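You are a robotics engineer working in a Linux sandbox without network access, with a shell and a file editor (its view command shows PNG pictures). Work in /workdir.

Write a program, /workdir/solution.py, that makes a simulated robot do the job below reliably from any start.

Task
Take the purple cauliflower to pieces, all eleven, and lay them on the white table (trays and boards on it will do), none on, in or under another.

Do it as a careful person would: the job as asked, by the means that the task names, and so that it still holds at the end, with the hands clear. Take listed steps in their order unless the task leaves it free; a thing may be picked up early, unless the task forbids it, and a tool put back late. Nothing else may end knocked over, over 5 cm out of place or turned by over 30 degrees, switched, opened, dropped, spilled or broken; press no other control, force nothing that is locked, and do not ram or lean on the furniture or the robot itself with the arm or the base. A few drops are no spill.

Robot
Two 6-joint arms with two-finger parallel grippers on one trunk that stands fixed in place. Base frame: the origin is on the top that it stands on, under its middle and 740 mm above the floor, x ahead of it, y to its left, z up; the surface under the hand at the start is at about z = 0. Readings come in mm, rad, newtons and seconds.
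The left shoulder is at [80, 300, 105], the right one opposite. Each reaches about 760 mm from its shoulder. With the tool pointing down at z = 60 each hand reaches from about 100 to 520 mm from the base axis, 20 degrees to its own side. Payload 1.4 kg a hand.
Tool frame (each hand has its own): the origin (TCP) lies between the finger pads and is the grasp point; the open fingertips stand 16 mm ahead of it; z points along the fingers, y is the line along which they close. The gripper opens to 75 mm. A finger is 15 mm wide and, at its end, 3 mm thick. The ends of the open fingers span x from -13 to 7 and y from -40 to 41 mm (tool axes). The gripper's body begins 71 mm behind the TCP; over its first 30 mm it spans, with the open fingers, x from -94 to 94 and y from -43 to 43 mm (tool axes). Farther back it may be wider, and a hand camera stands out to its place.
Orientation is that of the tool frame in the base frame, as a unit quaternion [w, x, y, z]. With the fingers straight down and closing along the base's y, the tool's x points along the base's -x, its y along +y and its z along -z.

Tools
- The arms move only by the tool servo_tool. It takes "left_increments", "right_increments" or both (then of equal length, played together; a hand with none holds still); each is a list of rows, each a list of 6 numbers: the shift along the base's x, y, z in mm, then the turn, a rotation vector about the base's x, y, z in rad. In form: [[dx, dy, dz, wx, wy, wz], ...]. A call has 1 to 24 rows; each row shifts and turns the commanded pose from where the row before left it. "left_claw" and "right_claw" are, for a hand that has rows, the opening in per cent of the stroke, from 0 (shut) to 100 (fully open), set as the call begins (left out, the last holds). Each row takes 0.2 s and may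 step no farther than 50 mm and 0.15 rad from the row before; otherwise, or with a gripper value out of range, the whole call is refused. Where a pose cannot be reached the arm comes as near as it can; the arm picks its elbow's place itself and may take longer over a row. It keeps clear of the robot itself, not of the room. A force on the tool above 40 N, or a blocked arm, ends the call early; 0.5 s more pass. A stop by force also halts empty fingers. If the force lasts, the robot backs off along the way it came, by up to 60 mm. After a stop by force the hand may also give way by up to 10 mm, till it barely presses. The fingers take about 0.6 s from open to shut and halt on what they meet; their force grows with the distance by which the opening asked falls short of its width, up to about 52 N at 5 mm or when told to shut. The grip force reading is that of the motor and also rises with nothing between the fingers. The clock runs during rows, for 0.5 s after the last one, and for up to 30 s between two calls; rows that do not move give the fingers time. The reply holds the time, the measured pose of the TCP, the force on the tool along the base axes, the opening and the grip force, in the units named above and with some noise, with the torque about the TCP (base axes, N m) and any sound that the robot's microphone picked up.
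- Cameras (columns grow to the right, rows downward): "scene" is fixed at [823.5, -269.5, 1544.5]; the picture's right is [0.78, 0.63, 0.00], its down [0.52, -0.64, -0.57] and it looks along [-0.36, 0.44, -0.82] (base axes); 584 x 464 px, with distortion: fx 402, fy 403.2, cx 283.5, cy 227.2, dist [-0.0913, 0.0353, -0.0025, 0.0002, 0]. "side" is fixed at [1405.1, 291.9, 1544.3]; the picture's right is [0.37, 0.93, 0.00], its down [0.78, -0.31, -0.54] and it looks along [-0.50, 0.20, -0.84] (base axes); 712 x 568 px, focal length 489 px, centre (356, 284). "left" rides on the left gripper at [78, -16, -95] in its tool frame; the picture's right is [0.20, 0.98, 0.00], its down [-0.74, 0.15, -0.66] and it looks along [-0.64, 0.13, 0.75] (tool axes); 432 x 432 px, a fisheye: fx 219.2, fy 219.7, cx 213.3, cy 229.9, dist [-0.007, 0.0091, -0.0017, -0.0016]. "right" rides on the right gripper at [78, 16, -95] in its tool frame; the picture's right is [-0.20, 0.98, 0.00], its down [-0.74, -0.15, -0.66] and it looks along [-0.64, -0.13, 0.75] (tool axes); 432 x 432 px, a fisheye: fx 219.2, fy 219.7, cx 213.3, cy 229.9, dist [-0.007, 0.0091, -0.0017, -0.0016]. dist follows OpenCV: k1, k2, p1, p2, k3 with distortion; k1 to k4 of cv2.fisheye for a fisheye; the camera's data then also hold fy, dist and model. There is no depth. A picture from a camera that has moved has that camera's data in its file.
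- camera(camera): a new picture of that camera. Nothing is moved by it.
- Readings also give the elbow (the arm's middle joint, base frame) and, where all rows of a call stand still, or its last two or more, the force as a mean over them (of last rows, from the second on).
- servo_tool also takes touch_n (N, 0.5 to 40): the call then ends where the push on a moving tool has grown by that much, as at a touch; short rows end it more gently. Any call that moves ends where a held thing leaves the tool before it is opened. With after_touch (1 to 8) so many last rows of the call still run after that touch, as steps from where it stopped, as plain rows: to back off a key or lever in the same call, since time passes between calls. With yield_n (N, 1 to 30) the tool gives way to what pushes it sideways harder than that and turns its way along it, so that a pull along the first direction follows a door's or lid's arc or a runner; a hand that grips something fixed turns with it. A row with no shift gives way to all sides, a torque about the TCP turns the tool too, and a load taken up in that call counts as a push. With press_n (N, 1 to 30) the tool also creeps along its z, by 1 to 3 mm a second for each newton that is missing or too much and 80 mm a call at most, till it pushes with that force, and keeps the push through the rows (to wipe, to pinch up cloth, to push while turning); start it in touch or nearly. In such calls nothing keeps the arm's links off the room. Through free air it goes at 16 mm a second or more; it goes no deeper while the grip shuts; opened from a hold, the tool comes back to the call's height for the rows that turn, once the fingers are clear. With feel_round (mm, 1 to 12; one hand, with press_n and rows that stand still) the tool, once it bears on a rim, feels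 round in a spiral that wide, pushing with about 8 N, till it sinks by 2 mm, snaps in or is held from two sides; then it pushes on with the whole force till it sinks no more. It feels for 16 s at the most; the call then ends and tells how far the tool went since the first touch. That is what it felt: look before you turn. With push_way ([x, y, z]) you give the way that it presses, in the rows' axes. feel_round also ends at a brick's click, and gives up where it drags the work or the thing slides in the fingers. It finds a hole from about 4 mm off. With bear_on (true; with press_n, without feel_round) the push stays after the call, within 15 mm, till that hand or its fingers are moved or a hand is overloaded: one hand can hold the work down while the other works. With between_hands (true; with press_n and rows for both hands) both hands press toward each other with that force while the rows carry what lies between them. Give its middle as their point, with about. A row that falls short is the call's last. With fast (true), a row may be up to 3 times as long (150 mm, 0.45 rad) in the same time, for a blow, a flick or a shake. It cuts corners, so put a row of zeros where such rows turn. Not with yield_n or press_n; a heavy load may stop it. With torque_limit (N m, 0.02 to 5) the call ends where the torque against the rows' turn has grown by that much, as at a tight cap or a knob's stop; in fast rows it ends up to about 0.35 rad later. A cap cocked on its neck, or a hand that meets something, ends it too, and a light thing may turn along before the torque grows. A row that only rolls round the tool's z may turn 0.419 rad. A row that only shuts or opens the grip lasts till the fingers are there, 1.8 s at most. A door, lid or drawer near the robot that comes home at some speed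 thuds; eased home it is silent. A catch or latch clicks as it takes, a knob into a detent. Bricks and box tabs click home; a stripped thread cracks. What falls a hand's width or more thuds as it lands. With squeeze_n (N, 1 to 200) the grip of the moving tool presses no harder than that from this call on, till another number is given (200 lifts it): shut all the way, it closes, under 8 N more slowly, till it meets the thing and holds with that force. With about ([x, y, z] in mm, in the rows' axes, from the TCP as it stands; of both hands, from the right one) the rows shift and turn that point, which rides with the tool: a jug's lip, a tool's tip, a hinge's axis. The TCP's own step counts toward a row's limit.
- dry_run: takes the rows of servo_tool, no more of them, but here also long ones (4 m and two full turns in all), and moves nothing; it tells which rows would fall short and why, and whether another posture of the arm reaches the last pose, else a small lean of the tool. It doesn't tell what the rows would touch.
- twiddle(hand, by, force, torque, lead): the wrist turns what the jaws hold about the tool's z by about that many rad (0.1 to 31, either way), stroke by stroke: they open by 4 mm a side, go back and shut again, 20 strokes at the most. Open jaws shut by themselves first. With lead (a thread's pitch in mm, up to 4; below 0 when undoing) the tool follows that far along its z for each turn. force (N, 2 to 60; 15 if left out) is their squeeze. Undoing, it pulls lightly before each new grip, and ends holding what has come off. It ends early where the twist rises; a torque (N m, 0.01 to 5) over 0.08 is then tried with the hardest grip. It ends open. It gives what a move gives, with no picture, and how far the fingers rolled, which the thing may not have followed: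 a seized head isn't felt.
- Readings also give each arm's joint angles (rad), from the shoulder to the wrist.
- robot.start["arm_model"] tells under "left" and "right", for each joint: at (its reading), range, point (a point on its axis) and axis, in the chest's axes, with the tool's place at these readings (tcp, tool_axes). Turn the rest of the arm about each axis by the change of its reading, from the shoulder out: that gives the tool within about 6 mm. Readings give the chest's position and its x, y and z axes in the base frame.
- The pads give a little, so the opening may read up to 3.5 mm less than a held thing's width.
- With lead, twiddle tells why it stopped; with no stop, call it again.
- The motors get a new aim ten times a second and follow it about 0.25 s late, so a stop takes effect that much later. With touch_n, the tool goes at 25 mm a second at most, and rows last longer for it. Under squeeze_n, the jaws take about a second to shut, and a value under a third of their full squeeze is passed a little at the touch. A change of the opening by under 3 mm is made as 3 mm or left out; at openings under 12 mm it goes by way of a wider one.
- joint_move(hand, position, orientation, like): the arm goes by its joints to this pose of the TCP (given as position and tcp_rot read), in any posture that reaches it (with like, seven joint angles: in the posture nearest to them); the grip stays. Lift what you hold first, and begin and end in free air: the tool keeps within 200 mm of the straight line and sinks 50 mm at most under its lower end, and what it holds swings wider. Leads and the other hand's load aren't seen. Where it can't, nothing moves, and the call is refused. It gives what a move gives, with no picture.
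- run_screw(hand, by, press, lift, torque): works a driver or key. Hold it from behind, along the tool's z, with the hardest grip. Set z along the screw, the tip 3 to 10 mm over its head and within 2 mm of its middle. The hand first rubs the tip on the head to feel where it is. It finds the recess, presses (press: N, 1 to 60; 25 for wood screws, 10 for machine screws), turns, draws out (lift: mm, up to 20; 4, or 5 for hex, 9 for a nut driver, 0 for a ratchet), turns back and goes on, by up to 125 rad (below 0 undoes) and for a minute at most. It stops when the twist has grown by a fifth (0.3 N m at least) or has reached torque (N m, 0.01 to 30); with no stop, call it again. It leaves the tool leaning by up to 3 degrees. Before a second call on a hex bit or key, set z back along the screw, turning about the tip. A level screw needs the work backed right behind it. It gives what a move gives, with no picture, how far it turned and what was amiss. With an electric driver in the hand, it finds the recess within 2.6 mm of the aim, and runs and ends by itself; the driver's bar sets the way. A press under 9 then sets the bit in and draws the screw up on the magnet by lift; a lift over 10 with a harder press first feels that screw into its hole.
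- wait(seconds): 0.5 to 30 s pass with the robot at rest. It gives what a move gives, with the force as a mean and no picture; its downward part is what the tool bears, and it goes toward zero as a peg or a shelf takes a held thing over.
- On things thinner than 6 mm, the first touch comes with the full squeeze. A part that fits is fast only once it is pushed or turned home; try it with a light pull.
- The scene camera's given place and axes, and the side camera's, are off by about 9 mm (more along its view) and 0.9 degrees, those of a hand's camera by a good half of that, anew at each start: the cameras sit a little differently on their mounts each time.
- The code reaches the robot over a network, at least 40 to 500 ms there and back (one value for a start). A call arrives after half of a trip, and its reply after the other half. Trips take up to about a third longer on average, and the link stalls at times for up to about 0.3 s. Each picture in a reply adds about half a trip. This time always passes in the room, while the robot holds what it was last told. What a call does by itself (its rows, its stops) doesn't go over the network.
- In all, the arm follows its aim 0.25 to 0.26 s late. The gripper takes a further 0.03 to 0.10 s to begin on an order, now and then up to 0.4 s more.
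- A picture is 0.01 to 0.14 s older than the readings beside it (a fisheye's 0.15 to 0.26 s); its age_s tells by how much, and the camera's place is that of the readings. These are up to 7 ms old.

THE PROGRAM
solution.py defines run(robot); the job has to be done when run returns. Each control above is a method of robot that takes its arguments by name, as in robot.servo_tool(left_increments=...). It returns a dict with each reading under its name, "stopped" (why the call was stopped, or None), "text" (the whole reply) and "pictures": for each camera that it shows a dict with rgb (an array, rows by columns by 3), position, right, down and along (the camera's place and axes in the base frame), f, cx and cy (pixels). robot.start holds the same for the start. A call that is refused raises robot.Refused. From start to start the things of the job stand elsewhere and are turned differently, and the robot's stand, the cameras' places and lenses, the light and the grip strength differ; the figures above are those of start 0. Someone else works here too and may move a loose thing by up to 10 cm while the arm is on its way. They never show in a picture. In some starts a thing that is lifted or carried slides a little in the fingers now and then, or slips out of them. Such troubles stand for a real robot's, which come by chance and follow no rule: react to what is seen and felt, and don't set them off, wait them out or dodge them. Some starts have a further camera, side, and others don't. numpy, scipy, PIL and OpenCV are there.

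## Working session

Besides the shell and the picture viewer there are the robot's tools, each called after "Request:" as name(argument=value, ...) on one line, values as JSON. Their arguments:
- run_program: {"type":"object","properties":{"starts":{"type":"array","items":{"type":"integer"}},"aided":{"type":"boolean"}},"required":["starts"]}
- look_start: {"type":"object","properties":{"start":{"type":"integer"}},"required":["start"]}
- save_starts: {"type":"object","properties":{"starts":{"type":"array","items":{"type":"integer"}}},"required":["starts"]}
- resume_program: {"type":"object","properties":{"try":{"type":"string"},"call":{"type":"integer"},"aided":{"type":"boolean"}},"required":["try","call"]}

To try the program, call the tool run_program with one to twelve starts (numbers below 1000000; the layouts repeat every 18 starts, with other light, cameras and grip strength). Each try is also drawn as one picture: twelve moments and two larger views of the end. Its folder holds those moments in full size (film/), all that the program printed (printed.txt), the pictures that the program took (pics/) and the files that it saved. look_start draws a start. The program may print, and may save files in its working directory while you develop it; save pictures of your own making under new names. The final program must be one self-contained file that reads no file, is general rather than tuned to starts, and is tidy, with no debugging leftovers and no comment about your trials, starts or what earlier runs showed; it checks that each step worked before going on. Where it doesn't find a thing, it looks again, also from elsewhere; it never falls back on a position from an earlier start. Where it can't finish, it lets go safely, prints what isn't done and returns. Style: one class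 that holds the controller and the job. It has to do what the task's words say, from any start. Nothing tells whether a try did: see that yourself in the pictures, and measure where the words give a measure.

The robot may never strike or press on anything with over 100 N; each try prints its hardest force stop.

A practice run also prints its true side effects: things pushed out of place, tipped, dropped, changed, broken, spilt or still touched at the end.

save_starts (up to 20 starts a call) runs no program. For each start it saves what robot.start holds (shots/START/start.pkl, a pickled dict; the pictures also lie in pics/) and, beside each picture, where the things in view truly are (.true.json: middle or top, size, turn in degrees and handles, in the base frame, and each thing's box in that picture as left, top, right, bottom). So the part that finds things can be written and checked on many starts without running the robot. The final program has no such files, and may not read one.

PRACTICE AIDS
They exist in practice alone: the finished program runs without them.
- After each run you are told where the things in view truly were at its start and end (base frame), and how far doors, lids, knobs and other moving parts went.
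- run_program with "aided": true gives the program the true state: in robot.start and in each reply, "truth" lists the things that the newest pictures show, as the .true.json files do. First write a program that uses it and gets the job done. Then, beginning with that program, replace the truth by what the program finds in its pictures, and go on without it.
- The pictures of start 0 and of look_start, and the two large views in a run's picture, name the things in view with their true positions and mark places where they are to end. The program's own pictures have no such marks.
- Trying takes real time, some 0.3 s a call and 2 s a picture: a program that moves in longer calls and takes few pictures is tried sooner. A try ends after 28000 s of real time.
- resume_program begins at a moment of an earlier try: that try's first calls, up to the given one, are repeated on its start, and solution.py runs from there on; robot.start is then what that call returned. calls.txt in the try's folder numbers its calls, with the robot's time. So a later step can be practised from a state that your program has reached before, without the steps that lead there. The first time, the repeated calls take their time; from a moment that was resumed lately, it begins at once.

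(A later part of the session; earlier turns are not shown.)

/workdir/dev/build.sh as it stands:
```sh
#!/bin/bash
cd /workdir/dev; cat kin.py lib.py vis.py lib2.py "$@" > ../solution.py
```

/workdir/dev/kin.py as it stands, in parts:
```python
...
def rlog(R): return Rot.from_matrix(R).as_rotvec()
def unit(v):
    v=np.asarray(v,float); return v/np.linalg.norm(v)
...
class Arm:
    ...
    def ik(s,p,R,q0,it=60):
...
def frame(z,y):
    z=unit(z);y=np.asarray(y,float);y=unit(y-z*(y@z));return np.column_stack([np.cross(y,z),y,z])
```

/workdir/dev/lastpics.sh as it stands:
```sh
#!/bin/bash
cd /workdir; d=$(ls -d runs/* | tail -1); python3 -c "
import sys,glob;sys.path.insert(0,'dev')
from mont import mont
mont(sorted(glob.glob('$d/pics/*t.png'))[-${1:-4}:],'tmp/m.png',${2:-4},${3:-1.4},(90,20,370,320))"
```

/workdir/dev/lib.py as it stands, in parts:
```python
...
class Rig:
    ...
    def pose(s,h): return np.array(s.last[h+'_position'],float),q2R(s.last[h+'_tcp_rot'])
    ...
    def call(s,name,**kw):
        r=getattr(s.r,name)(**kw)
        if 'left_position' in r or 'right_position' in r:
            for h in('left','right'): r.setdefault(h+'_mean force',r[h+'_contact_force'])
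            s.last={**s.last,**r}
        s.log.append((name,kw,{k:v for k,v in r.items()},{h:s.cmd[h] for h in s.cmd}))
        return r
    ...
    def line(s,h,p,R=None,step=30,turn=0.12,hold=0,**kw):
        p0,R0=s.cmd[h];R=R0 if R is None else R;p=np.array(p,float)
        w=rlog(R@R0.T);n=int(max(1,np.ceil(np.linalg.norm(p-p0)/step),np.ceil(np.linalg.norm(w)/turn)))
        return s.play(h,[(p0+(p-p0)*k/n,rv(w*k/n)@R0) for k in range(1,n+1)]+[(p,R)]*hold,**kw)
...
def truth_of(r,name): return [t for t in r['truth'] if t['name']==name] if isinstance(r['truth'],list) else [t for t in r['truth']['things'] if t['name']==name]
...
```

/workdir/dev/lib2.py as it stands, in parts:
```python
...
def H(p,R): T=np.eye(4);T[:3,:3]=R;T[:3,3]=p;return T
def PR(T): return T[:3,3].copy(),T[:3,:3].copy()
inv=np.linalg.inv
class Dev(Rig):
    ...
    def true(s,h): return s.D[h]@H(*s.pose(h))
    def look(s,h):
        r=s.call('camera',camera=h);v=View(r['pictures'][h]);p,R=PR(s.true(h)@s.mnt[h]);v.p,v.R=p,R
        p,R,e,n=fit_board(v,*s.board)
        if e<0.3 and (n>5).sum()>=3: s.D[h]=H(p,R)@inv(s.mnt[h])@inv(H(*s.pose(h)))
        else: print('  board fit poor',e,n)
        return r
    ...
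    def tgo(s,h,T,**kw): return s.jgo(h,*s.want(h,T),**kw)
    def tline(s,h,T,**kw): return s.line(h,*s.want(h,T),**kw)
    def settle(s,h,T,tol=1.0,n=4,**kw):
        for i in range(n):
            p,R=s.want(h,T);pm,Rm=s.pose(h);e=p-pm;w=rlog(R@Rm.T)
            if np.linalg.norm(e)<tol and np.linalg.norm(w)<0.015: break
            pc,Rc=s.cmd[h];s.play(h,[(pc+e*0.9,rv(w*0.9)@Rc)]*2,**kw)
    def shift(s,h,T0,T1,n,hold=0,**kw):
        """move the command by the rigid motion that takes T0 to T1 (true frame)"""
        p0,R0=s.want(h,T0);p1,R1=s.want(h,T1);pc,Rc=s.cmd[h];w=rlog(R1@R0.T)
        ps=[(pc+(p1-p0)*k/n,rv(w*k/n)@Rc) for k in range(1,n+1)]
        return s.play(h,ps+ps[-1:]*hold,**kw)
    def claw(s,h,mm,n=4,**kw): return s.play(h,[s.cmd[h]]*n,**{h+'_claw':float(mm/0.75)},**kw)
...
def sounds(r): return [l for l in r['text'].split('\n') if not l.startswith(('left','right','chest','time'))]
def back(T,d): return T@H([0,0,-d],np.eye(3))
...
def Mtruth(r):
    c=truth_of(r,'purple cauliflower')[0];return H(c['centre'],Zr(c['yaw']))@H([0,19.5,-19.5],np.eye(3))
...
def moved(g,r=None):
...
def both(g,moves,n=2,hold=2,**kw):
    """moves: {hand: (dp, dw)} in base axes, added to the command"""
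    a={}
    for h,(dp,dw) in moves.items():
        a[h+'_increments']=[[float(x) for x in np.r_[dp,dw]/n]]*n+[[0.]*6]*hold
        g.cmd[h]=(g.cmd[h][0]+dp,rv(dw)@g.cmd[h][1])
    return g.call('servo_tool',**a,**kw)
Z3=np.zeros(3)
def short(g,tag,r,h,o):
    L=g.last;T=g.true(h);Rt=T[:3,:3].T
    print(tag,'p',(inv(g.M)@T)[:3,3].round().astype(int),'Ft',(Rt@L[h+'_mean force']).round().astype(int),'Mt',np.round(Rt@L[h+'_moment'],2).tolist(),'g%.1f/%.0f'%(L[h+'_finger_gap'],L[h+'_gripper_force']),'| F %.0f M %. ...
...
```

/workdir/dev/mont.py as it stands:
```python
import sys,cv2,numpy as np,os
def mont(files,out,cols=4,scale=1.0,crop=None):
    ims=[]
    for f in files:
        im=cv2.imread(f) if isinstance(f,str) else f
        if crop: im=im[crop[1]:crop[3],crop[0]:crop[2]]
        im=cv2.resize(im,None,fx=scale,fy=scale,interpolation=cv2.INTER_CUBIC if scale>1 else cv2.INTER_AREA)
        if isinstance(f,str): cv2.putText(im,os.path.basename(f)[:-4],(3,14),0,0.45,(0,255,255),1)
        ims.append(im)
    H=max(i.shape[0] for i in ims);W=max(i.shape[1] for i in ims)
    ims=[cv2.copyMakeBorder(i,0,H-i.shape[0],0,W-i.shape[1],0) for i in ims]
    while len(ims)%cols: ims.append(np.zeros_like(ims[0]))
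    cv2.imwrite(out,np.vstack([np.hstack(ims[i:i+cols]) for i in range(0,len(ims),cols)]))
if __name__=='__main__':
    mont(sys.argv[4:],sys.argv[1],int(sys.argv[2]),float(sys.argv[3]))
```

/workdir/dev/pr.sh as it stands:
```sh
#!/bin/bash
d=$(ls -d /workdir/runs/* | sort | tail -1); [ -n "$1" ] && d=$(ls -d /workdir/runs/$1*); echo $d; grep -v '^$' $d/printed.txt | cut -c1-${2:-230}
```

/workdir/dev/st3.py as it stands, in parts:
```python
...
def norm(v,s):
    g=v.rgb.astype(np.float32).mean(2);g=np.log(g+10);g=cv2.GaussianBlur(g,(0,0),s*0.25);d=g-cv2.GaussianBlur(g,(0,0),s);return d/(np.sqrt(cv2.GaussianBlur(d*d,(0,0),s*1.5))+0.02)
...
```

```bash
cd /workdir; dev/pr.sh 023 200 | tail -22; dev/pr.sh 022 200 | tail -22; cat dev/e11.py
```

```text
right_elbow: [64.0, -298.0, 369.2]
left joints allow a turn about the tool's z of: [2.443, -1.745]
chest position: [0.1, -0.1, 105.0]
chest axes: [[1.0, 0.0, 0.0], [0.0, 1.0, 0.0], [0.0, 0.0, 1.0]]
stopped in row 5 (left hand): the force on the tool changed by as much as was asked; the commanded pose now lies on the row's line, as far along as the tool got
[{'name': 'purple floret', 'centre': [169.0, 35.0, 33.0], 'size': [46.0, 38.0, 35.0], 'yaw': 119.0, 'tilt': 4, 'foot_top_z': [14.0, 53.0]}, {'name': 'purple floret', 'centre': [340.0, 188.0, 27.0], 's
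   core [  0. -19.  20.] 119.0 4 10 odd: [([113, -243, 14], 179.0, 47)]
KEEP /workdir/dev/s2_noB.pkl after call 14
[ 48.2 -23.  153.6   9.7  70.   79.5] 0.03611827537326874
above left t 79.6 inM [ 66.3 -20.5  58. ] z [-0.66, 0.2, -0.73] y [0.74, -0.01, -0.67] F [ 0.6 -0.9  1.1] M [0.05, 0.03, 0.01] gap 7.2 gf 0.2
down left t 80.7 inM [ 66.5 -20.3  53.6] z [-0.65, 0.2, -0.74] y [0.75, -0.01, -0.66] F [ 1.   0.8 -0.2] M [0.05, -0.01, 0.01] gap 7.2 gf 0.2
down left t 81.9 inM [ 63.6 -20.8  51.5] z [-0.65, 0.2, -0.74] y [0.75, -0.01, -0.66] F [ 1.3  0.4 -0.3] M [0.02, -0.02, -0.02] gap 7.2 gf 0.0
down left t 83.1 inM [ 60.4 -21.5  49.8] z [-0.65, 0.2, -0.73] y [0.75, -0.01, -0.66] F [ 0.9 -0.3  0.3] M [0.02, -0.03, -0.05] gap 7.2 gf 0.1
 left t 83.1 inM [ 61. -21.  48.] z [-0.65, 0.19, -0.74] y [0.75, -0.02, -0.67] F [ 0.9 -0.3  0.3] M [0.02, -0.03, -0.05] gap 7.2 gf 0.1
KEEP /workdir/dev/s2_pry.pkl after call 28
open 13 | l p[ 60.7 -21.1  47.6] F[ 1. -0.  0.] M[0.04, -0.01, 0.0] g13.2/0 | r p[-50.   -9.3  16.7] F[-0.  0.  0.] M[-0.12, 0.02, 0.01] g21.2/41 
open 17 | l p[ 59.3 -21.4  48.3] F[ 1. -0. -0.] M[0.04, 0.0, -0.05] g17.2/0 | r p[-50.   -9.3  16.8] F[-0.  0.  0.] M[-0.1, -0.04, -0.04] g21.2/41 
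open 21 | l p[ 58.1 -22.1  49.2] F[ 1.  0. -0.] M[-0.03, 0.04, 0.01] g21.2/0 | r p[-50.   -9.4  16.8] F[-1. -0. -0.] M[-0.09, -0.06, -0.04] g21.2/41 
open 25 | l p[ 57.5 -21.9  49.9] F[ 1. -0.  0.] M[0.03, -0.02, 0.06] g24.4/0 | r p[-50.   -9.4  16.8] F[-1. -0. -0.] M[-0.09, -0.0, -0.05] g21.2/41 
open 29 | l p[ 57.8 -22.2  49.4] F[-0.  0. -1.] M[-0.0, -0.09, 0.02] g25.0/0 | r p[-50.5 -10.3  16.4] F[ 1. -0.  0.] M[-0.14, 0.07, -0.12] g21.2/41 
open 33 | l p[ 55.5 -22.6  51.8] F[ 1.  0. -0.] M[-0.03, -0.01, 0.03] g33.0/0 | r p[-50.3 -10.3  16.5] F[ 0.  0. -0.] M[-0.05, -0.02, -0.03] g21.2/40 heard: pop
   core [  1. -20.  18.] 119.0 1 10 odd: [([113, -243, 14], 179.0, 47), ([36, 76, 14], 102.0, 112)]
/workdir/runs/022_start2
pull | l p[ 67.4 -23.   56.7] F[-0.  0. -0.] M[-0.13, -0.03, 0.01] g30.4/21 | r p[-49.3 -12.3  17. ] F[-2.  0.  4.] M[0.07, -0.04, -0.05] g21.4/42 
twist 0 1 | l p[ 67.6 -23.   57.4] F[ 0.  1. -0.] M[-0.32, -0.02, -0.16] g30.4/20 | r p[-49.1 -12.4  17.2] F[-3. -0.  4.] M[0.12, -0.05, 0.0] g21.2/41 
twist 1 3 | l p[ 67.2 -23.5  58.7] F[0. 1. 0.] M[-0.52, 0.03, -0.22] g30.4/21 | r p[-49.2 -12.5  17.5] F[-3. -1.  5.] M[0.21, -0.02, 0.06] g21.2/41 
twist 2 7 | l p[ 67.6 -23.6  59.7] F[1. 2. 1.] M[-0.5, -0.03, -0.24] g30.4/21 | r p[-49.  -12.8  17.9] F[-3. -1.  5.] M[0.24, -0.04, 0.05] g21.2/41 
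   core [  1. -22.  22.] 117.0 3 10 odd: []
twist 3 10 | l p[ 68.1 -23.5  60.2] F[-0.  1. -0.] M[-0.6, -0.03, -0.23] g30.6/21 | r p[-48.4 -12.8  18.4] F[-3. -0.  5.] M[0.21, 0.0, 0.0] g21.2/40 
twist 4 14 | l p[ 68.6 -23.4  60.7] F[1. 2. 1.] M[-0.63, 0.03, -0.21] g30.8/23 | r p[-48.1 -12.9  18.9] F[-3. -1.  5.] M[0.27, -0.02, -0.03] g21.2/41 
twist 5 17 | l p[ 69.  -23.   60.6] F[-0.  2.  1.] M[-0.58, -0.05, -0.21] g31.2/24 | r p[-48.1 -13.4  19. ] F[-2. -1.  5.] M[0.28, 0.0, -0.01] g21.2/41 
   core [  2. -23.  22.] 117.0 5 10 odd: []
twist 6 19 | l p[ 68.9 -22.9  61. ] F[2. 2. 3.] M[-0.75, 0.01, -0.35] g31.2/26 | r p[-48.1 -13.6  19.4] F[-4. -1.  6.] M[0.24, -0.01, 0.07] g21.2/41 
twist 7 23 | l p[ 69.4 -21.9  60.8] F[-0.  1.  1.] M[-0.73, -0.11, -0.34] g31.6/27 | r p[-47.7 -13.6  19.3] F[-3. -1.  5.] M[0.29, 0.02, 0.03] g21.2/41 
twist 8 26 | l p[ 69.8 -20.9  60.5] F[0. 1. 2.] M[-0.63, -0.04, -0.39] g31.6/28 | r p[-47.6 -13.7  19.5] F[-4. -1.  5.] M[0.25, -0.03, 0.1] g21.2/41 
   core [  3. -23.  24.] 118.0 6 10 odd: []
twist 9 34 | l p[ 69.1 -18.9  60.6] F[0. 1. 1.] M[-0.06, -0.08, -0.02] g31.6/27 | r p[-48.6 -14.5  18.7] F[-2.  0.  2.] M[-0.18, -0.07, -0.04] g21.2/41 heard: pop
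   core [  2. -23.  22.] 119.0 4 10 odd: [([52, -26, 48], 122.0, 12)]
KEEP /workdir/dev/s2_pop.pkl after call 16
def probe(g,h,name,pt,d,y):
    M=g.M
    R=frame(d,y);G=M@H(np.array(pt,float)-R@[2,0,16],R)
    a=g.arm[h]
    if a.ik(*PR(G),g.q(h))[1]>1:
        R=frame(d,-np.array(y));G=M@H(np.array(pt,float)-R@[2,0,16],R)
    g.tgo(h,back(G,30),**{h+'_claw':0});g.look(h);g.settle(h,back(G,30),n=2)
    g.shift(h,back(G,30),back(G,10),3,hold=2);g.look(h);g.settle(h,back(G,10),n=2)
    u=G[:3,2];n=0
    for k in range(16):
        r=both(g,{h:(u*5,Z3)});n+=1
        F=np.linalg.norm(r[h+'_mean force'])
        tip=(inv(M)@g.true(h)@[2,0,16,1])[:3]
        print(name,k,tip,M[:3,:3].T@r[h+'_mean force'],' '.join(sounds(r)))
        if F>33 or r['stopped'] or 'pop' in r['text']: break
    g.cmd[h]=g.pose(h) if r['stopped'] else g.cmd[h]
    g.tline(h,back(G,35),hold=1);r=g.look(h);moved(g,r)
    if truth_of(r,'purple cauliflower'): g.M=Mtruth(r)
def run(robot):
    g=Dev(robot);M=g.M
    g.line('right',[300,-200,150])
    probe(g,'right','I',[-22,-20,62],[0,0,-1],[0,1,0])
    probe(g,'right','E',[26,-55,60],[0,0,-1],[0,1,0])
    g.line('right',[300,-200,150])
    g.line('left',[300,200,150])
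    probe(g,'left','B',[60,-20,60],[0,0,-1],[0,-1,0])
    print('\n'*2500)
```

```bash
cd /workdir; cat > dev/model.py <<'EOF'
C0=np.array([10,0,0.])
def sph(th,ph,r=1.,c=0):
    th,ph=np.radians([th,ph]);return c*C0+r*np.array([np.cos(th),-np.sin(th)*np.cos(ph),np.sin(th)*np.sin(ph)])
JN=dict(ABC=(37.5,45),BCE=(55.5,44.1),BDE=(65.2,60.6),CEF=(64.9,28.8),DEG=(85.9,59.1),EFH=(84.5,32.5),EGH=(95.1,46.5),GHIJ=(111.6,45.8),AB=(31,90),BD=(61.3,90),DG=(95.2,90),GI=(112.2,90),AC=(30.7,0),CF=(63.4,0),FH=(95.2,0),HJ=(114.5,0),IJ=(140,46.6))
WALLS=dict(AB=('AB','ABC'),AC=('AC','ABC'),BC=('ABC','BCE'),BE=('BCE','BDE'),CE=('BCE','CEF'),BD=('BD','BDE'),CF=('CF','CEF'),DE=('BDE','DEG'),EF=('CEF','EFH'),DG=('DG','DEG'),FH=('FH','EFH'),EG=('DEG','EGH'),EH=('EFH','EGH'),GH=('EGH','GHIJ'),GI=('GI','GHIJ'),HJ=('HJ','GHIJ'),IJ=('GHIJ','IJ'))
AX={k:unit(v) for k,v in dict(A=[0.94,-0.25,0.25],B=[0.67,-0.28,0.68],C=[0.67,-0.69,0.27],D=[0.22,-0.25,0.94],E=[0.26,-0.68,0.69],F=[0.22,-0.94,0.25],G=[-0.21,-0.38,0.9],H=[-0.21,-0.9,0.39],I=[-0.57,-0.32,0.76],J=[-0.58,-0.74,0.33]).items()}
def wall(w,t=0.5):
    k=w if w in WALLS else w[::-1];a,b=[sph(*JN[j]) for j in WALLS[k]];n=unit(np.cross(a,b));n*=np.sign(n@AX[w[1]])
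    return unit(a*(1-t)+b*t),n
EOF
cat > dev/e15.py <<'EOF'
def probe(g,h,name,pt,d,y,gap=60,fm=30):
    """finger at -y side... its tip's middle goes to pt"""
    M=g.M;a=g.arm[h]
    for sg in(1,-1):
        R=frame(d,sg*np.array(y));off=np.array([2,-sg*(gap/2+1.5),16]);G=M@H(np.array(pt,float)-R@off,R)
        q,e=a.ik(*PR(back(G,35)),a.at)
        if e<1: break
    print(name,np.degrees(q))
    g.tgo(h,back(G,35),**{h+'_claw':gap/0.75});g.look(h);g.settle(h,back(G,35),n=2)
    g.shift(h,back(G,35),back(G,14),3,hold=2);g.look(h);g.settle(h,back(G,14),n=3)
    u=G[:3,2];o=[]
    for k in range(18):
        r=both(g,{h:(u*5,Z3)})
        F=np.linalg.norm(r[h+'_mean force'])
        tip=(inv(M)@g.true(h)@np.r_[off,1])[:3]
        print(' ',k,tip,'r %.1f'%np.linalg.norm(tip-C0),(M[:3,:3].T@r[h+'_mean force']).round(),' '.join(sounds(r)))
        if F>fm or r['stopped'] or 'pop' in r['text']: break
    r=g.look(h);print('  seen',(inv(M)@g.true(h)@np.r_[off,1])[:3]);moved(g,r)
    g.cmd[h]=g.pose(h) if r.get('stopped') else g.cmd[h]
    g.tline(h,back(G,40),hold=1);r=g.look(h);moved(g,r)
    if truth_of(r,'purple cauliflower'): g.M=Mtruth(r)
def run(robot):
    g=Dev(robot);h='right'
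    g.line(h,[380,-280,170])
    d,n=wall('GD',0.5);z=unit(np.array([0,0,-1.])+n*n[2]);probe(g,h,'DG',C0+80*d,z,n)
    d,n=wall('DB',0.5);probe(g,h,'BD',C0+78*d,-unit(d+[0,0.2,0]-n*0.2*n[1]),n)
    d,n=wall('ED',0.5);probe(g,h,'DE',C0+80*d,-d,n,70,20)
    print('\n'*2500)
EOF
dev/build.sh model.py e15.py
```

```text
(no output)
```

Request:
run_program(starts=[12], aided=true)

```text
start 12: the program crashed; ended at 76 s after 61 calls; force stops 0; side effects: none; picture: runs/029_start12/film.png
truly, at the start (base frame, mm): white table top [331.0, 45.0, 0.0], turned -180.0 degrees; purple cauliflower middle [360.0, -97.0, 31.0], turned -171.0 degrees; purple floret middle [299.0, -107.0, 30.0], turned -171.0 degrees; purple floret middle [310.0, -104.0, 55.0], turned -171.0 degrees; purple floret middle [307.0, -81.0, 33.0], turned -171.0 degrees; purple floret middle [335.0, -101.0, 71.0], turned -171.0 degrees; purple floret middle [328.0, -78.0, 56.0], turned -171.0 degrees; purple floret middle [330.0, -62.0, 32.0], turned -171.0 degrees; purple floret middle [361.0, -90.0, 67.0], turned -171.0 degrees; purple floret middle [356.0, -63.0, 38.0], turned -171.0 degrees; purple floret middle [379.0, -91.0, 55.0], turned -171.0 degrees; purple floret middle [376.0, -72.0, 35.0], turned -171.0 degrees; yellow parts board middle [337.0, -83.0, 6.0], turned 9.0 degrees; green hopper middle [440.0, 95.0, -220.0], turned 0.0 degrees; crank middle [466.0, -90.0, -228.0], turned 0.0 degrees; catch drawer middle [270.0, -65.0, -222.0], turned 0.0 degrees
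truly, at the end (base frame, mm): white table top [331.0, 45.0, 0.0], turned -180.0 degrees; purple cauliflower middle [387.0, -114.0, 31.0], turned 165.0 degrees; purple floret middle [327.0, -98.0, 30.0], turned 165.0 degrees; purple floret middle [338.0, -99.0, 55.0], turned 165.0 degrees; purple floret middle [345.0, -77.0, 33.0], turned 165.0 degrees; purple floret middle [363.0, -107.0, 71.0], turned 165.0 degrees; purple floret middle [366.0, -83.0, 56.0], turned 165.0 degrees; purple floret middle [373.0, -69.0, 32.0], turned 165.0 degrees; purple floret middle [391.0, -107.0, 67.0], turned 165.0 degrees; purple floret middle [397.0, -81.0, 38.0], turned 165.0 degrees; purple floret middle [407.0, -116.0, 55.0], turned 165.0 degrees; purple floret middle [411.0, -97.0, 35.0], turned 165.0 degrees; yellow parts board middle [338.0, -83.0, 6.0], turned 9.0 degrees; catch drawer middle [270.0, -65.0, -222.0], turned 0.0 degrees; grinding cone middle [185.0, -80.0, -232.0], turned 0.0 degrees; feed paddle middle [185.0, 10.0, -231.0], turned 0.0 degrees
 [ 2. -1. 16.] 
  10 [  7.4 -21.8  78.3] r 81.3 [ 4. -1. 18.] 
  11 [  6.8 -21.6  78.1] r 81.1 [ 4. -1. 21.] 
  12 [  6.4 -21.6  77.9] r 80.9 [ 5. -1. 22.] 
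  13 [  6.6 -21.6  76. ] r 79.1 [ 6. -1. 24.] 
  14 [  6.9 -20.8  73.2] r 76.1 [ 6. -1. 25.] 
  15 [  6.7 -20.7  72.1] r 75.1 [ 7. -1. 28.] 
  16 [  6.2 -21.2  71.7] r 74.9 [ 8. -0. 29.] 
  17 [  5.4 -20.7  71.5] r 74.6 [ 9. -0. 32.] 
  seen [  4.2 -22.8  80.1]
   core [ -5. -19.  19.] -170.0 0 9 odd: []
   core [ -8. -17.  19.] -173.0 0 9 odd: []
BD [ 61.2  -5.6 119.3  50.  114.  -37.3]
  0 [ 50.8 -17.1  77. ] r 88.8 [ 1. -0.  1.] 
  1 [ 50.2 -16.5  72.6] r 84.6 [1. 0. 1.] 
  2 [ 48.1 -15.7  70.3] r 81.5 [ 2. -0.  3.] 
  3 [ 44.9 -15.7  69.7] r 79.5 [2. 0. 5.] 
  4 [ 40.4 -16.6  69. ] r 77.3 [3. 0. 6.] 
  5 [ 35.2 -17.   68.7] r 75.1 [3. 0. 7.] 
  6 [ 30.  -17.2  68.5] r 73.3 [ 4. -0.  8.] 
  7 [ 25.7 -17.3  67.9] r 71.8 [ 4. -0.  9.] 
  8 [ 21.4 -17.9  67.9] r 71.2 [ 4.  1. 11.] 
  9 [ 15.8 -17.9  67.4] r 70.0 [ 5.  0. 11.] 
  10 [ 10.6 -18.3  67.2] r 69.6 [ 5.  0. 13.] 
  11 [  4.6 -18.9  66.8] r 69.7 [ 5.  1. 13.] 
  12 [ -0.4 -19.1  66.6] r 70.0 [ 5.  0. 14.] 
  13 [ -4.8 -19.7  66.4] r 70.8 [ 6.  1. 15.] 
  14 [ -9.2 -20.7  66. ] r 71.8 [ 6.  0. 16.] 
  15 [-14.1 -20.9  65.9] r 73.2 [ 6.  0. 17.] 
  16 [-19.2 -21.9  65.4] r 74.9 [ 7.  1. 18.] 
  17 [-24.2 -22.4  65.1] r 76.9 [ 6.  0. 17.] 
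  seen [-27.4 -24.8  69.1]
   core [-76. -30.  20.] -171.0 0 10 odd: []
   core [-17.  -2.  20.] 165.0 0 10 odd: []
DE [ 42.9  48.5  24.9  88.  118.1  54.4]
Traceback (most recent call last):
  File "solution.py", line 338, in run
    d,n=wall('ED',0.5);probe(g,h,'DE',C0+80*d,-d,n,70,20)
                       ~~~~~^^^^^^^^^^^^^^^^^^^^^^^^^^^^^
  File "solution.py", line 320, in probe
    g.tgo(h,back(G,35),**{h+'_claw':gap/0.75});g.look(h);g.settle(h,back(G,35),n=2)
    ~~~~~^^^^^^^^^^^^^^^^^^^^^^^^^^^^^^^^^^^^^
  File "solution.py", line 225, in tgo
    def tgo(s,h,T,**kw): return s.jgo(h,*s.want(h,T),**kw)
                                ~~~~~^^^^^^^^^^^^^^^^^^^^^
  File "solution.py", line 82, in jgo
    if e>1: raise RuntimeError('unreachable %s %s %s'%(h,p,e))
            ^^^^^^^^^^^^^^^^^^^^^^^^^^^^^^^^^^^^^^^^^^^^^^^^^^
RuntimeError: unreachable right [346.3 -81.1 147.3] 221.93632098360388
```

```bash
cd /workdir; dev/pr.sh
```

```text
/workdir/runs/029_start12
DG [ 42.6  19.6  77.7  87.5  88.5 -72.7]
  0 [  7.5 -23.7  89.7] r 92.8 [-1. -1.  1.] 
  1 [  8.3 -23.4  84.5] r 87.7 [-1. -1.  1.] 
  2 [  8.7 -23.   80.6] r 83.8 [-1. -1.  2.] 
  3 [  9.2 -23.4  80.5] r 83.8 [-1. -1.  4.] 
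  4 [  8.9 -23.2  80.3] r 83.6 [-0. -1.  7.] 
  5 [  8.7 -23.1  79.8] r 83.1 [-0. -2.  9.] 
  6 [  8.4 -22.8  79.4] r 82.7 [ 1. -1. 11.] 
  7 [  8.2 -22.2  79.1] r 82.2 [ 1. -1. 12.] 
  8 [  7.8 -22.2  78.8] r 81.9 [ 2. -1. 15.] 
  9 [  7.7 -22.1  78.5] r 81.6 [ 2. -1. 16.] 
  10 [  7.4 -21.8  78.3] r 81.3 [ 4. -1. 18.] 
  11 [  6.8 -21.6  78.1] r 81.1 [ 4. -1. 21.] 
  12 [  6.4 -21.6  77.9] r 80.9 [ 5. -1. 22.] 
  13 [  6.6 -21.6  76. ] r 79.1 [ 6. -1. 24.] 
  14 [  6.9 -20.8  73.2] r 76.1 [ 6. -1. 25.] 
  15 [  6.7 -20.7  72.1] r 75.1 [ 7. -1. 28.] 
  16 [  6.2 -21.2  71.7] r 74.9 [ 8. -0. 29.] 
  17 [  5.4 -20.7  71.5] r 74.6 [ 9. -0. 32.] 
  seen [  4.2 -22.8  80.1]
   core [ -5. -19.  19.] -170.0 0 9 odd: []
   core [ -8. -17.  19.] -173.0 0 9 odd: []
BD [ 61.2  -5.6 119.3  50.  114.  -37.3]
  0 [ 50.8 -17.1  77. ] r 88.8 [ 1. -0.  1.] 
  1 [ 50.2 -16.5  72.6] r 84.6 [1. 0. 1.] 
  2 [ 48.1 -15.7  70.3] r 81.5 [ 2. -0.  3.] 
  3 [ 44.9 -15.7  69.7] r 79.5 [2. 0. 5.] 
  4 [ 40.4 -16.6  69. ] r 77.3 [3. 0. 6.] 
  5 [ 35.2 -17.   68.7] r 75.1 [3. 0. 7.] 
  6 [ 30.  -17.2  68.5] r 73.3 [ 4. -0.  8.] 
  7 [ 25.7 -17.3  67.9] r 71.8 [ 4. -0.  9.] 
  8 [ 21.4 -17.9  67.9] r 71.2 [ 4.  1. 11.] 
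  9 [ 15.8 -17.9  67.4] r 70.0 [ 5.  0. 11.] 
  10 [ 10.6 -18.3  67.2] r 69.6 [ 5.  0. 13.] 
  11 [  4.6 -18.9  66.8] r 69.7 [ 5.  1. 13.] 
  12 [ -0.4 -19.1  66.6] r 70.0 [ 5.  0. 14.] 
  13 [ -4.8 -19.7  66.4] r 70.8 [ 6.  1. 15.] 
  14 [ -9.2 -20.7  66. ] r 71.8 [ 6.  0. 16.] 
  15 [-14.1 -20.9  65.9] r 73.2 [ 6.  0. 17.] 
  16 [-19.2 -21.9  65.4] r 74.9 [ 7.  1. 18.] 
  17 [-24.2 -22.4  65.1] r 76.9 [ 6.  0. 17.] 
  seen [-27.4 -24.8  69.1]
   core [-76. -30.  20.] -171.0 0 10 odd: []
   core [-17.  -2.  20.] 165.0 0 10 odd: []
DE [ 42.9  48.5  24.9  88.  118.1  54.4]
Traceback (most recent call last):
  File "solution.py", line 338, in run
    d,n=wall('ED',0.5);probe(g,h,'DE',C0+80*d,-d,n,70,20)
                       ~~~~~^^^^^^^^^^^^^^^^^^^^^^^^^^^^^
  File "solution.py", line 320, in probe
    g.tgo(h,back(G,35),**{h+'_claw':gap/0.75});g.look(h);g.settle(h,back(G,35),n=2)
    ~~~~~^^^^^^^^^^^^^^^^^^^^^^^^^^^^^^^^^^^^^
  File "solution.py", line 225, in tgo
    def tgo(s,h,T,**kw): return s.jgo(h,*s.want(h,T),**kw)
                                ~~~~~^^^^^^^^^^^^^^^^^^^^^
  File "solution.py", line 82, in jgo
    if e>1: raise RuntimeError('unreachable %s %s %s'%(h,p,e))
            ^^^^^^^^^^^^^^^^^^^^^^^^^^^^^^^^^^^^^^^^^^^^^^^^^^
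RuntimeError: unreachable right [346.3 -81.1 147.3] 221.93632098360388
```

```bash
cd /workdir; cat > dev/e16.py <<'EOF'
def run(robot):
    g=Dev(robot,'/workdir/dev/s2_pry.pkl');M=g.M;h='left'
    u=-g.true(h)[:3,2]
    both(g,{h:(u*10,Z3)});g.look(h)
    tip=lambda:(inv(M)@g.true(h)@[2,0,16,1])[:3]
    for k in range(3):
        e=68-np.linalg.norm(tip()-C0);both(g,{h:(u*e,Z3)})
    g.look(h);print(tip(),np.linalg.norm(tip()-C0))
    c=None
    for mm in(20,24,27,30,33,36):
        r=g.claw(h,mm,3,**{});print(mm,r['left_finger_gap'],r['left_gripper_force'],sounds(r))
        if mm-r['left_finger_gap']>0.5: c=r['left_finger_gap'];break
    g.look(h);print(tip(),np.linalg.norm(tip()-C0))
    for ex in np.arange(1.5,6,0.5):
        g.claw(h,c-2.5,2);r=g.claw(h,c+ex,3);print('cmd',c+ex,r['left_finger_gap'],r['left_gripper_force'],tip(),'r %.1f'%np.linalg.norm(tip()-C0),sounds(r))
        if 'pop' in r['text']: break
    moved(g,g.look(h))
    print('\n'*2500)
EOF
dev/build.sh model.py e16.py
```

```text
(no output)
```

Request:
resume_program(try="023_start2", call=89, aided=true)

```text
start 2: the program crashed; ended at 110 s after 13 calls; force stops 0; side effects: cf core is still touched; floret p1 is still touched; picture: runs/030_start2/film.png
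truly, at the start (base frame, mm): white table top [345.0, -31.0, 0.0], turned 90.0 degrees; purple cauliflower middle [202.0, -36.0, 31.0], turned 114.0 degrees; purple floret middle [177.0, 21.0, 30.0], turned 114.0 degrees; purple floret middle [183.0, 11.0, 55.0], turned 114.0 degrees; purple floret middle [193.0, -13.0, 71.0], turned 114.0 degrees; purple floret middle [213.0, 0.0, 56.0], turned 114.0 degrees; purple floret middle [228.0, 3.0, 32.0], turned 114.0 degrees; purple floret middle [210.0, -35.0, 67.0], turned 114.0 degrees; purple floret middle [234.0, -23.0, 38.0], turned 114.0 degrees; purple floret middle [213.0, -52.0, 55.0], turned 114.0 degrees; purple floret middle [231.0, -44.0, 35.0], turned 114.0 degrees; yellow parts board middle [210.0, -9.0, 6.0], turned -66.0 degrees; crank knob middle [305.0, -250.0, -222.0], turned 90.0 degrees; grinding ring middle [310.0, 195.0, -231.0], turned -90.0 degrees; green hopper middle [395.0, -140.0, -220.0], turned -90.0 degrees; bearing wheel middle [220.0, 195.0, -233.0], turned -90.0 degrees
truly, at the end (base frame, mm): white table top [345.0, -31.0, 0.0], turned 90.0 degrees; purple cauliflower middle [199.0, -18.0, 32.0], turned 119.0 degrees; purple floret middle [169.0, 36.0, 30.0], turned 119.0 degrees; purple floret middle [340.0, 188.0, 27.0], turned 179.0 degrees; purple floret middle [196.0, 37.0, 33.0], turned 119.0 degrees; purple floret middle [98.0, -34.0, 28.0], turned 102.0 degrees; purple floret middle [207.0, 19.0, 56.0], turned 119.0 degrees; purple floret middle [222.0, 22.0, 32.0], turned 119.0 degrees; purple floret middle [207.0, -16.0, 68.0], turned 119.0 degrees; purple floret middle [230.0, -3.0, 38.0], turned 119.0 degrees; purple floret middle [212.0, -34.0, 55.0], turned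 119.0 degrees; purple floret middle [228.0, -24.0, 35.0], turned 119.0 degrees; yellow parts board middle [210.0, -9.0, 6.0], turned -66.0 degrees; catch drawer middle [235.0, 30.0, -222.0], turned -90.0 degrees; hopper lid middle [305.0, -85.0, -229.0], turned -90.0 degrees; crank middle [210.0, -166.0, -228.0], turned -90.0 degrees
[ 55.9 -18.8  46.5] 68.05042450390647
20 21.2 0.0 []
24 24.0 0.0 []
27 27.2 0.1 []
30 30.0 0.1 []
33 33.0 0.1 []
36 36.0 0.0 []
[ 57.1 -18.6  47.5] 69.40692331131773
Traceback (most recent call last):
  File "solution.py", line 326, in run
    g.claw(h,c-2.5,2);r=g.claw(h,c+ex,3);print('cmd',c+ex,r['left_finger_gap'],r['left_gripper_force'],tip(),'r %.1f'%np.linalg.norm(tip()-C0),sounds(r))
             ~^~~~
TypeError: unsupported operand type(s) for -: 'NoneType' and 'float'
```

```bash
cd /workdir; dev/pr.sh; grep -n "" runs/023_start2/calls.txt | sed -n '80,100p' | cut -c1-150
```

```text
/workdir/runs/030_start2
[ 55.9 -18.8  46.5] 68.05042450390647
20 21.2 0.0 []
24 24.0 0.0 []
27 27.2 0.1 []
30 30.0 0.1 []
33 33.0 0.1 []
36 36.0 0.0 []
[ 57.1 -18.6  47.5] 69.40692331131773
Traceback (most recent call last):
  File "solution.py", line 326, in run
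    g.claw(h,c-2.5,2);r=g.claw(h,c+ex,3);print('cmd',c+ex,r['left_finger_gap'],r['left_gripper_force'],tip(),'r %.1f'%np.linalg.norm(tip()-C0),sounds(r))
             ~^~~~
TypeError: unsupported operand type(s) for -: 'NoneType' and 'float'
80:80 83.1 s servo_tool
81:81 83.1 s camera
82:82 83.2 s camera
83:83 84.8 s servo_tool
84:84 86.2 s servo_tool
85:85 87.5 s servo_tool
86:86 88.9 s servo_tool
87:87 95.1 s servo_tool
88:88 96.6 s servo_tool
89:89 96.8 s camera
```

Request:
resume_program(try="023_start2", call=82, aided=true)

```text
start 2: the program ran to its end; ended at 117 s after 32 calls; force stops 0; side effects: cf core is still touched; floret p4 is still touched; picture: runs/031_start2/film.png
truly, at the start (base frame, mm): white table top [345.0, -31.0, 0.0], turned 90.0 degrees; purple cauliflower middle [202.0, -36.0, 31.0], turned 114.0 degrees; purple floret middle [177.0, 21.0, 30.0], turned 114.0 degrees; purple floret middle [183.0, 11.0, 55.0], turned 114.0 degrees; purple floret middle [193.0, -13.0, 71.0], turned 114.0 degrees; purple floret middle [213.0, 0.0, 56.0], turned 114.0 degrees; purple floret middle [228.0, 3.0, 32.0], turned 114.0 degrees; purple floret middle [210.0, -35.0, 67.0], turned 114.0 degrees; purple floret middle [234.0, -23.0, 38.0], turned 114.0 degrees; purple floret middle [213.0, -52.0, 55.0], turned 114.0 degrees; purple floret middle [231.0, -44.0, 35.0], turned 114.0 degrees; yellow parts board middle [210.0, -9.0, 6.0], turned -66.0 degrees; crank knob middle [305.0, -250.0, -222.0], turned 90.0 degrees; grinding ring middle [310.0, 195.0, -231.0], turned -90.0 degrees; green hopper middle [395.0, -140.0, -220.0], turned -90.0 degrees; bearing wheel middle [220.0, 195.0, -233.0], turned -90.0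 degrees
truly, at the end (base frame, mm): white table top [345.0, -31.0, 0.0], turned 90.0 degrees; purple cauliflower middle [199.0, -19.0, 32.0], turned 120.0 degrees; purple floret middle [168.0, 35.0, 31.0], turned 120.0 degrees; purple floret middle [340.0, 188.0, 27.0], turned 179.0 degrees; purple floret middle [195.0, 37.0, 34.0], turned 120.0 degrees; purple floret middle [188.0, 4.0, 71.0], turned 120.0 degrees; purple floret middle [206.0, 19.0, 56.0], turned 120.0 degrees; purple floret middle [221.0, 22.0, 32.0], turned 120.0 degrees; purple floret middle [207.0, -16.0, 68.0], turned 120.0 degrees; purple floret middle [229.0, -3.0, 38.0], turned 120.0 degrees; purple floret middle [212.0, -34.0, 55.0], turned 120.0 degrees; purple floret middle [228.0, -24.0, 35.0], turned 120.0 degrees; yellow parts board middle [210.0, -9.0, 6.0], turned -66.0 degrees; catch drawer middle [235.0, 30.0, -222.0], turned -90.0 degrees; hopper lid middle [305.0, -85.0, -229.0], turned -90.0 degrees; crank middle [210.0, -166.0, -228.0], turned -90.0 degrees
```

```bash
cd /workdir; dev/pr.sh
```

```text
/workdir/runs/031_start2
[ 60.3 -16.4  42.7] 67.94061418286661
20 20.4 0.1 []
24 24.4 0.1 []
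27 27.2 0.0 []
30 30.4 0.1 []
33 33.2 0.0 []
36 35.0 0.0 []
[ 57.6 -17.6  48. ] 69.85276830926568
cmd 36.5 35.2 0.1 [ 57.9 -17.5  48.1] r 70.1 []
cmd 37.0 36.0 0.1 [ 58.4 -17.3  47.9] r 70.2 []
cmd 37.5 36.2 0.2 [ 58.7 -16.7  47.8] r 70.3 []
cmd 38.0 36.8 0.1 [ 59.1 -16.5  47.7] r 70.4 []
cmd 38.5 37.2 0.0 [ 59.2 -17.3  47.7] r 70.7 []
cmd 39.0 37.6 0.1 [ 59.5 -17.3  47.6] r 70.8 []
cmd 39.5 38.0 0.0 [ 59.7 -17.2  47.6] r 70.9 []
cmd 40.0 40.2 0.0 [ 60.6 -17.2  47.2] r 71.3 []
cmd 40.5 40.0 0.1 [ 61.1 -16.5  47.1] r 71.4 []
   core [  0. -19.  18.] 120.0 1 10 odd: [([113, -243, 14], 179.0, 47)]
```

```bash
cd /workdir; sed -i 's/e=68-np/e=61-np/; s/for mm in(20,24,27,30,33,36)/for mm in(20,23,26,29,32,35)/; s/np.arange(1.5,6,0.5)/np.arange(2,8,0.5)/' dev/e16.py; dev/build.sh model.py e16.py
```

```text
(no output)
```

Request:
resume_program(try="023_start2", call=82, aided=true)

```text
start 2: the program ran to its end; ended at 138 s after 36 calls; force stops 0; side effects: cf core is still touched; floret p1 is still touched; floret p4 is still touched; picture: runs/032_start2/film.png
truly, at the start (base frame, mm): white table top [345.0, -31.0, 0.0], turned 90.0 degrees; purple cauliflower middle [202.0, -36.0, 31.0], turned 114.0 degrees; purple floret middle [177.0, 21.0, 30.0], turned 114.0 degrees; purple floret middle [183.0, 11.0, 55.0], turned 114.0 degrees; purple floret middle [193.0, -13.0, 71.0], turned 114.0 degrees; purple floret middle [213.0, 0.0, 56.0], turned 114.0 degrees; purple floret middle [228.0, 3.0, 32.0], turned 114.0 degrees; purple floret middle [210.0, -35.0, 67.0], turned 114.0 degrees; purple floret middle [234.0, -23.0, 38.0], turned 114.0 degrees; purple floret middle [213.0, -52.0, 55.0], turned 114.0 degrees; purple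 floret middle [231.0, -44.0, 35.0], turned 114.0 degrees; yellow parts board middle [210.0, -9.0, 6.0], turned -66.0 degrees; crank knob middle [305.0, -250.0, -222.0], turned 90.0 degrees; grinding ring middle [310.0, 195.0, -231.0], turned -90.0 degrees; green hopper middle [395.0, -140.0, -220.0], turned -90.0 degrees; bearing wheel middle [220.0, 195.0, -233.0], turned -90.0 degrees
truly, at the end (base frame, mm): white table top [345.0, -31.0, 0.0], turned 90.0 degrees; purple cauliflower middle [199.0, -20.0, 31.0], turned 120.0 degrees; purple floret middle [168.0, 34.0, 30.0], turned 120.0 degrees; purple floret middle [340.0, 188.0, 27.0], turned 179.0 degrees; purple floret middle [196.0, 36.0, 33.0], turned 120.0 degrees; purple floret middle [187.0, 2.0, 71.0], turned 120.0 degrees; purple floret middle [206.0, 17.0, 56.0], turned 120.0 degrees; purple floret middle [221.0, 21.0, 32.0], turned 120.0 degrees; purple floret middle [207.0, -18.0, 67.0], turned 120.0 degrees; purple floret middle [230.0, -4.0, 38.0], turned 120.0 degrees; purple floret middle [212.0, -35.0, 55.0], turned 120.0 degrees; purple floret middle [228.0, -25.0, 35.0], turned 120.0 degrees; yellow parts board middle [210.0, -9.0, 6.0], turned -66.0 degrees; catch drawer middle [235.0, 30.0, -222.0], turned -90.0 degrees; hopper lid middle [305.0, -85.0, -229.0], turned -90.0 degrees; crank middle [210.0, -166.0, -228.0], turned -90.0 degrees
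```

```bash
cd /workdir; dev/pr.sh
```

```text
/workdir/runs/032_start2
[ 54.2 -15.2  39.6] 61.33062831257451
20 20.4 0.2 []
23 23.2 0.1 []
26 26.2 0.0 []
29 27.8 0.1 []
[ 51.2 -15.9  43.4] 61.93543490988207
cmd 29.8 27.8 0.1 [ 51.5 -15.8  43.4] r 62.1 []
cmd 30.3 27.8 0.0 [ 51.6 -15.8  43.4] r 62.2 []
cmd 30.8 28.0 0.0 [ 51.6 -15.8  43.5] r 62.2 []
cmd 31.3 28.4 0.0 [ 52.6 -16.   43.1] r 62.7 []
cmd 31.8 28.8 0.1 [ 52.8 -15.8  43.1] r 62.7 []
cmd 32.3 29.2 0.0 [ 52.8 -15.8  43.1] r 62.7 []
cmd 32.8 29.2 0.0 [ 52.5 -15.9  43.3] r 62.7 []
cmd 33.3 29.4 0.0 [ 52.2 -15.9  43.6] r 62.8 []
cmd 33.8 29.6 0.1 [ 52.3 -15.8  43.7] r 62.9 []
cmd 34.3 30.4 0.1 [ 52.6 -16.4  44.4] r 63.6 []
cmd 34.8 30.6 0.0 [ 52.6 -16.5  44.6] r 63.8 []
cmd 35.3 31.8 0.0 [ 54.3 -14.7  45.1] r 64.9 []
   core [ -1. -19.  18.] 120.0 0 10 odd: [([113, -243, 14], 179.0, 47)]
```

```bash
cd /workdir; cat > dev/e17.py <<'EOF'
def run(robot):
    g=Dev(robot,'/workdir/dev/s2_B.pkl');M=g.M;h='left';o='right'
    r=g.claw(h,0,5,squeeze_n=55);short(g,'hard',r,h,o)
    R0=g.pose(h)[1];u=-R0[:,2];Ro=g.pose(o)[1]
    for k in range(22):
        r=both(g,{h:(Z3,u*0.05)});short(g,'tw %3.0f'%np.degrees(rlog(g.pose(h)[1]@R0.T)@u),r,h,o)
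        if k%3==2: moved(g,g.call('camera',camera=h))
        if r['stopped'] or r[h+'_finger_gap']<8 or 'pop' in r['text']: break
    moved(g,g.look(h))
    print('\n'*2500)
EOF
dev/build.sh model.py e17.py
```

```text
(no output)
```

Request:
resume_program(try="016_start2", call=38, aided=true)

```text
start 2: the program ran to its end; ended at 73 s after 31 calls; force stops 0; side effects: floret p2 broken; cf board is still touched; floret p2 is still touched; picture: runs/033_start2/film.png
truly, at the start (base frame, mm): white table top [345.0, -31.0, 0.0], turned 90.0 degrees; purple cauliflower middle [202.0, -36.0, 31.0], turned 114.0 degrees; purple floret middle [177.0, 21.0, 30.0], turned 114.0 degrees; purple floret middle [183.0, 11.0, 55.0], turned 114.0 degrees; purple floret middle [193.0, -13.0, 71.0], turned 114.0 degrees; purple floret middle [213.0, 0.0, 56.0], turned 114.0 degrees; purple floret middle [228.0, 3.0, 32.0], turned 114.0 degrees; purple floret middle [210.0, -35.0, 67.0], turned 114.0 degrees; purple floret middle [234.0, -23.0, 38.0], turned 114.0 degrees; purple floret middle [213.0, -52.0, 55.0], turned 114.0 degrees; purple floret middle [231.0, -44.0, 35.0], turned 114.0 degrees; yellow parts board middle [210.0, -9.0, 6.0], turned -66.0 degrees; crank knob middle [305.0, -250.0, -222.0], turned 90.0 degrees; grinding ring middle [310.0, 195.0, -231.0], turned -90.0 degrees; green hopper middle [395.0, -140.0, -220.0], turned -90.0 degrees; bearing wheel middle [220.0, 195.0, -233.0], turned -90.0 degrees
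truly, at the end (base frame, mm): white table top [345.0, -31.0, 0.0], turned 90.0 degrees; purple cauliflower middle [216.0, -17.0, 44.0], turned 140.0 degrees; purple floret middle [168.0, 22.0, 48.0], turned 140.0 degrees; purple floret middle [184.0, 20.0, 71.0], turned 140.0 degrees; purple floret middle [193.0, 33.0, 44.0], turned 140.0 degrees; purple floret middle [206.0, 5.0, 84.0], turned 140.0 degrees; purple floret middle [215.0, 23.0, 64.0], turned 140.0 degrees; purple floret middle [221.0, 28.0, 37.0], turned 140.0 degrees; purple floret middle [230.0, -8.0, 76.0], turned 140.0 degrees; purple floret middle [239.0, 8.0, 41.0], turned 140.0 degrees; purple floret middle [238.0, -24.0, 63.0], turned 140.0 degrees; purple floret middle [245.0, -13.0, 39.0], turned 140.0 degrees; yellow parts board middle [210.0, -9.0, 6.0], turned -66.0 degrees; hopper lid middle [305.0, -85.0, -229.0], turned -90.0 degrees; catch drawer middle [235.0, 30.0, -222.0], turned -90.0 degrees; crank middle [210.0, -166.0, -228.0], turned -90.0 degrees
```

```bash
cd /workdir; dev/pr.sh; dev/lastpics.sh 8 4 1.3
```

```text
/workdir/runs/033_start2
hard p [ 67 -23  56] Ft [ 1 -1 -8] Mt [-0.12, 0.07, 0.24] g22.4/48 | F 7 M 0.06 g21.2 
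tw   1 p [ 67 -23  57] Ft [ 1 -1 -8] Mt [-0.15, 0.04, 0.38] g22.4/48 | F 7 M 0.16 g21.2 
tw   3 p [ 67 -23  57] Ft [ 1 -1 -9] Mt [-0.11, -0.05, 0.45] g22.4/50 | F 8 M 0.15 g21.2 
tw   5 p [ 67 -23  57] Ft [ 1  0 -9] Mt [-0.19, 0.03, 0.59] g22.6/50 | F 8 M 0.14 g21.2 
   core [ -0. -22.  20.] 117.0 1 10 odd: []
tw   7 p [ 67 -23  57] Ft [ 1 -2 -9] Mt [-0.36, 0.08, 0.79] g22.4/50 | F 9 M 0.25 g21.2 
tw   8 p [ 66 -23  57] Ft [-1 -2 -9] Mt [-0.5, 0.09, 1.09] g22.4/49 | F 10 M 0.27 g21.2 
tw  10 p [ 66 -23  59] Ft [ -1  -3 -10] Mt [-0.48, -0.03, 1.26] g22.4/48 | F 11 M 0.34 g21.4 
   core [ -0. -23.  22.] 118.0 3 10 odd: []
tw  12 p [ 65 -24  60] Ft [ -1  -3 -11] Mt [-0.56, -0.05, 1.35] g22.4/48 | F 13 M 0.35 g21.2 
tw  15 p [ 64 -24  61] Ft [  0  -2 -11] Mt [-0.48, -0.21, 1.41] g22.4/49 | F 14 M 0.37 g21.2 
tw  16 p [ 64 -24  62] Ft [ -1  -2 -11] Mt [-0.56, -0.16, 1.49] g22.4/49 | F 15 M 0.39 g21.2 
   core [ -2. -25.  24.] 120.0 6 10 odd: []
tw  19 p [ 64 -24  63] Ft [ -1  -2 -11] Mt [-0.48, -0.12, 1.57] g22.4/49 | F 15 M 0.46 g21.2 
tw  22 p [ 64 -24  63] Ft [ -1  -2 -10] Mt [-0.43, -0.05, 1.64] g22.6/50 | F 15 M 0.42 g21.2 
tw  25 p [ 63 -23  64] Ft [ -2  -3 -12] Mt [-0.6, 0.01, 1.5] g22.6/50 | F 17 M 0.21 g20.6 
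   core [ -2. -28.  26.] 124.0 9 10 odd: []
tw  28 p [ 62 -23  65] Ft [ -2  -2 -11] Mt [-0.6, -0.0, 1.52] g22.8/51 | F 18 M 0.23 g20.4 
tw  31 p [ 62 -22  65] Ft [ -1  -3 -12] Mt [-0.56, -0.12, 1.51] g22.8/51 | F 18 M 0.29 g20.0 
tw  33 p [ 62 -22  66] Ft [ -1  -3 -12] Mt [-0.6, -0.13, 1.58] g22.8/52 | F 19 M 0.32 g20.0 
   core [ -2. -31.  28.] 128.0 10 10 odd: []
tw  36 p [ 62 -22  67] Ft [ -2  -3 -12] Mt [-0.64, -0.08, 1.59] g23.0/52 | F 19 M 0.33 g19.6 
tw  38 p [ 61 -22  68] Ft [ -2  -3 -13] Mt [-0.76, 0.03, 1.75] g23.0/52 | F 19 M 0.36 g19.6 
tw  41 p [ 61 -22  68] Ft [ -2  -4 -14] Mt [-0.6, -0.11, 1.72] g23.2/54 | F 20 M 0.38 g19.6 
   core [ -3. -35.  30.] 132.0 13 10 odd: []
tw  44 p [ 60 -21  69] Ft [ -2  -3 -13] Mt [-0.69, -0.06, 1.78] g23.2/54 | F 20 M 0.40 g19.4 
tw  46 p [ 60 -21  70] Ft [ -1  -3 -13] Mt [-0.61, -0.15, 1.85] g23.2/54 | F 21 M 0.46 g19.4 
tw  49 p [ 59 -20  70] Ft [ -2  -4 -14] Mt [-0.69, -0.12, 1.94] g23.6/55 | F 21 M 0.49 g19.4 
   core [ -4. -38.  32.] 138.0 15 10 odd: []
tw  51 p [ 59 -20  71] Ft [ -1  -4 -14] Mt [-0.69, -0.18, 1.94] g23.4/54 | F 21 M 0.52 g19.4 
   core [ -3. -39.  32.] 140.0 16 10 odd: []
```

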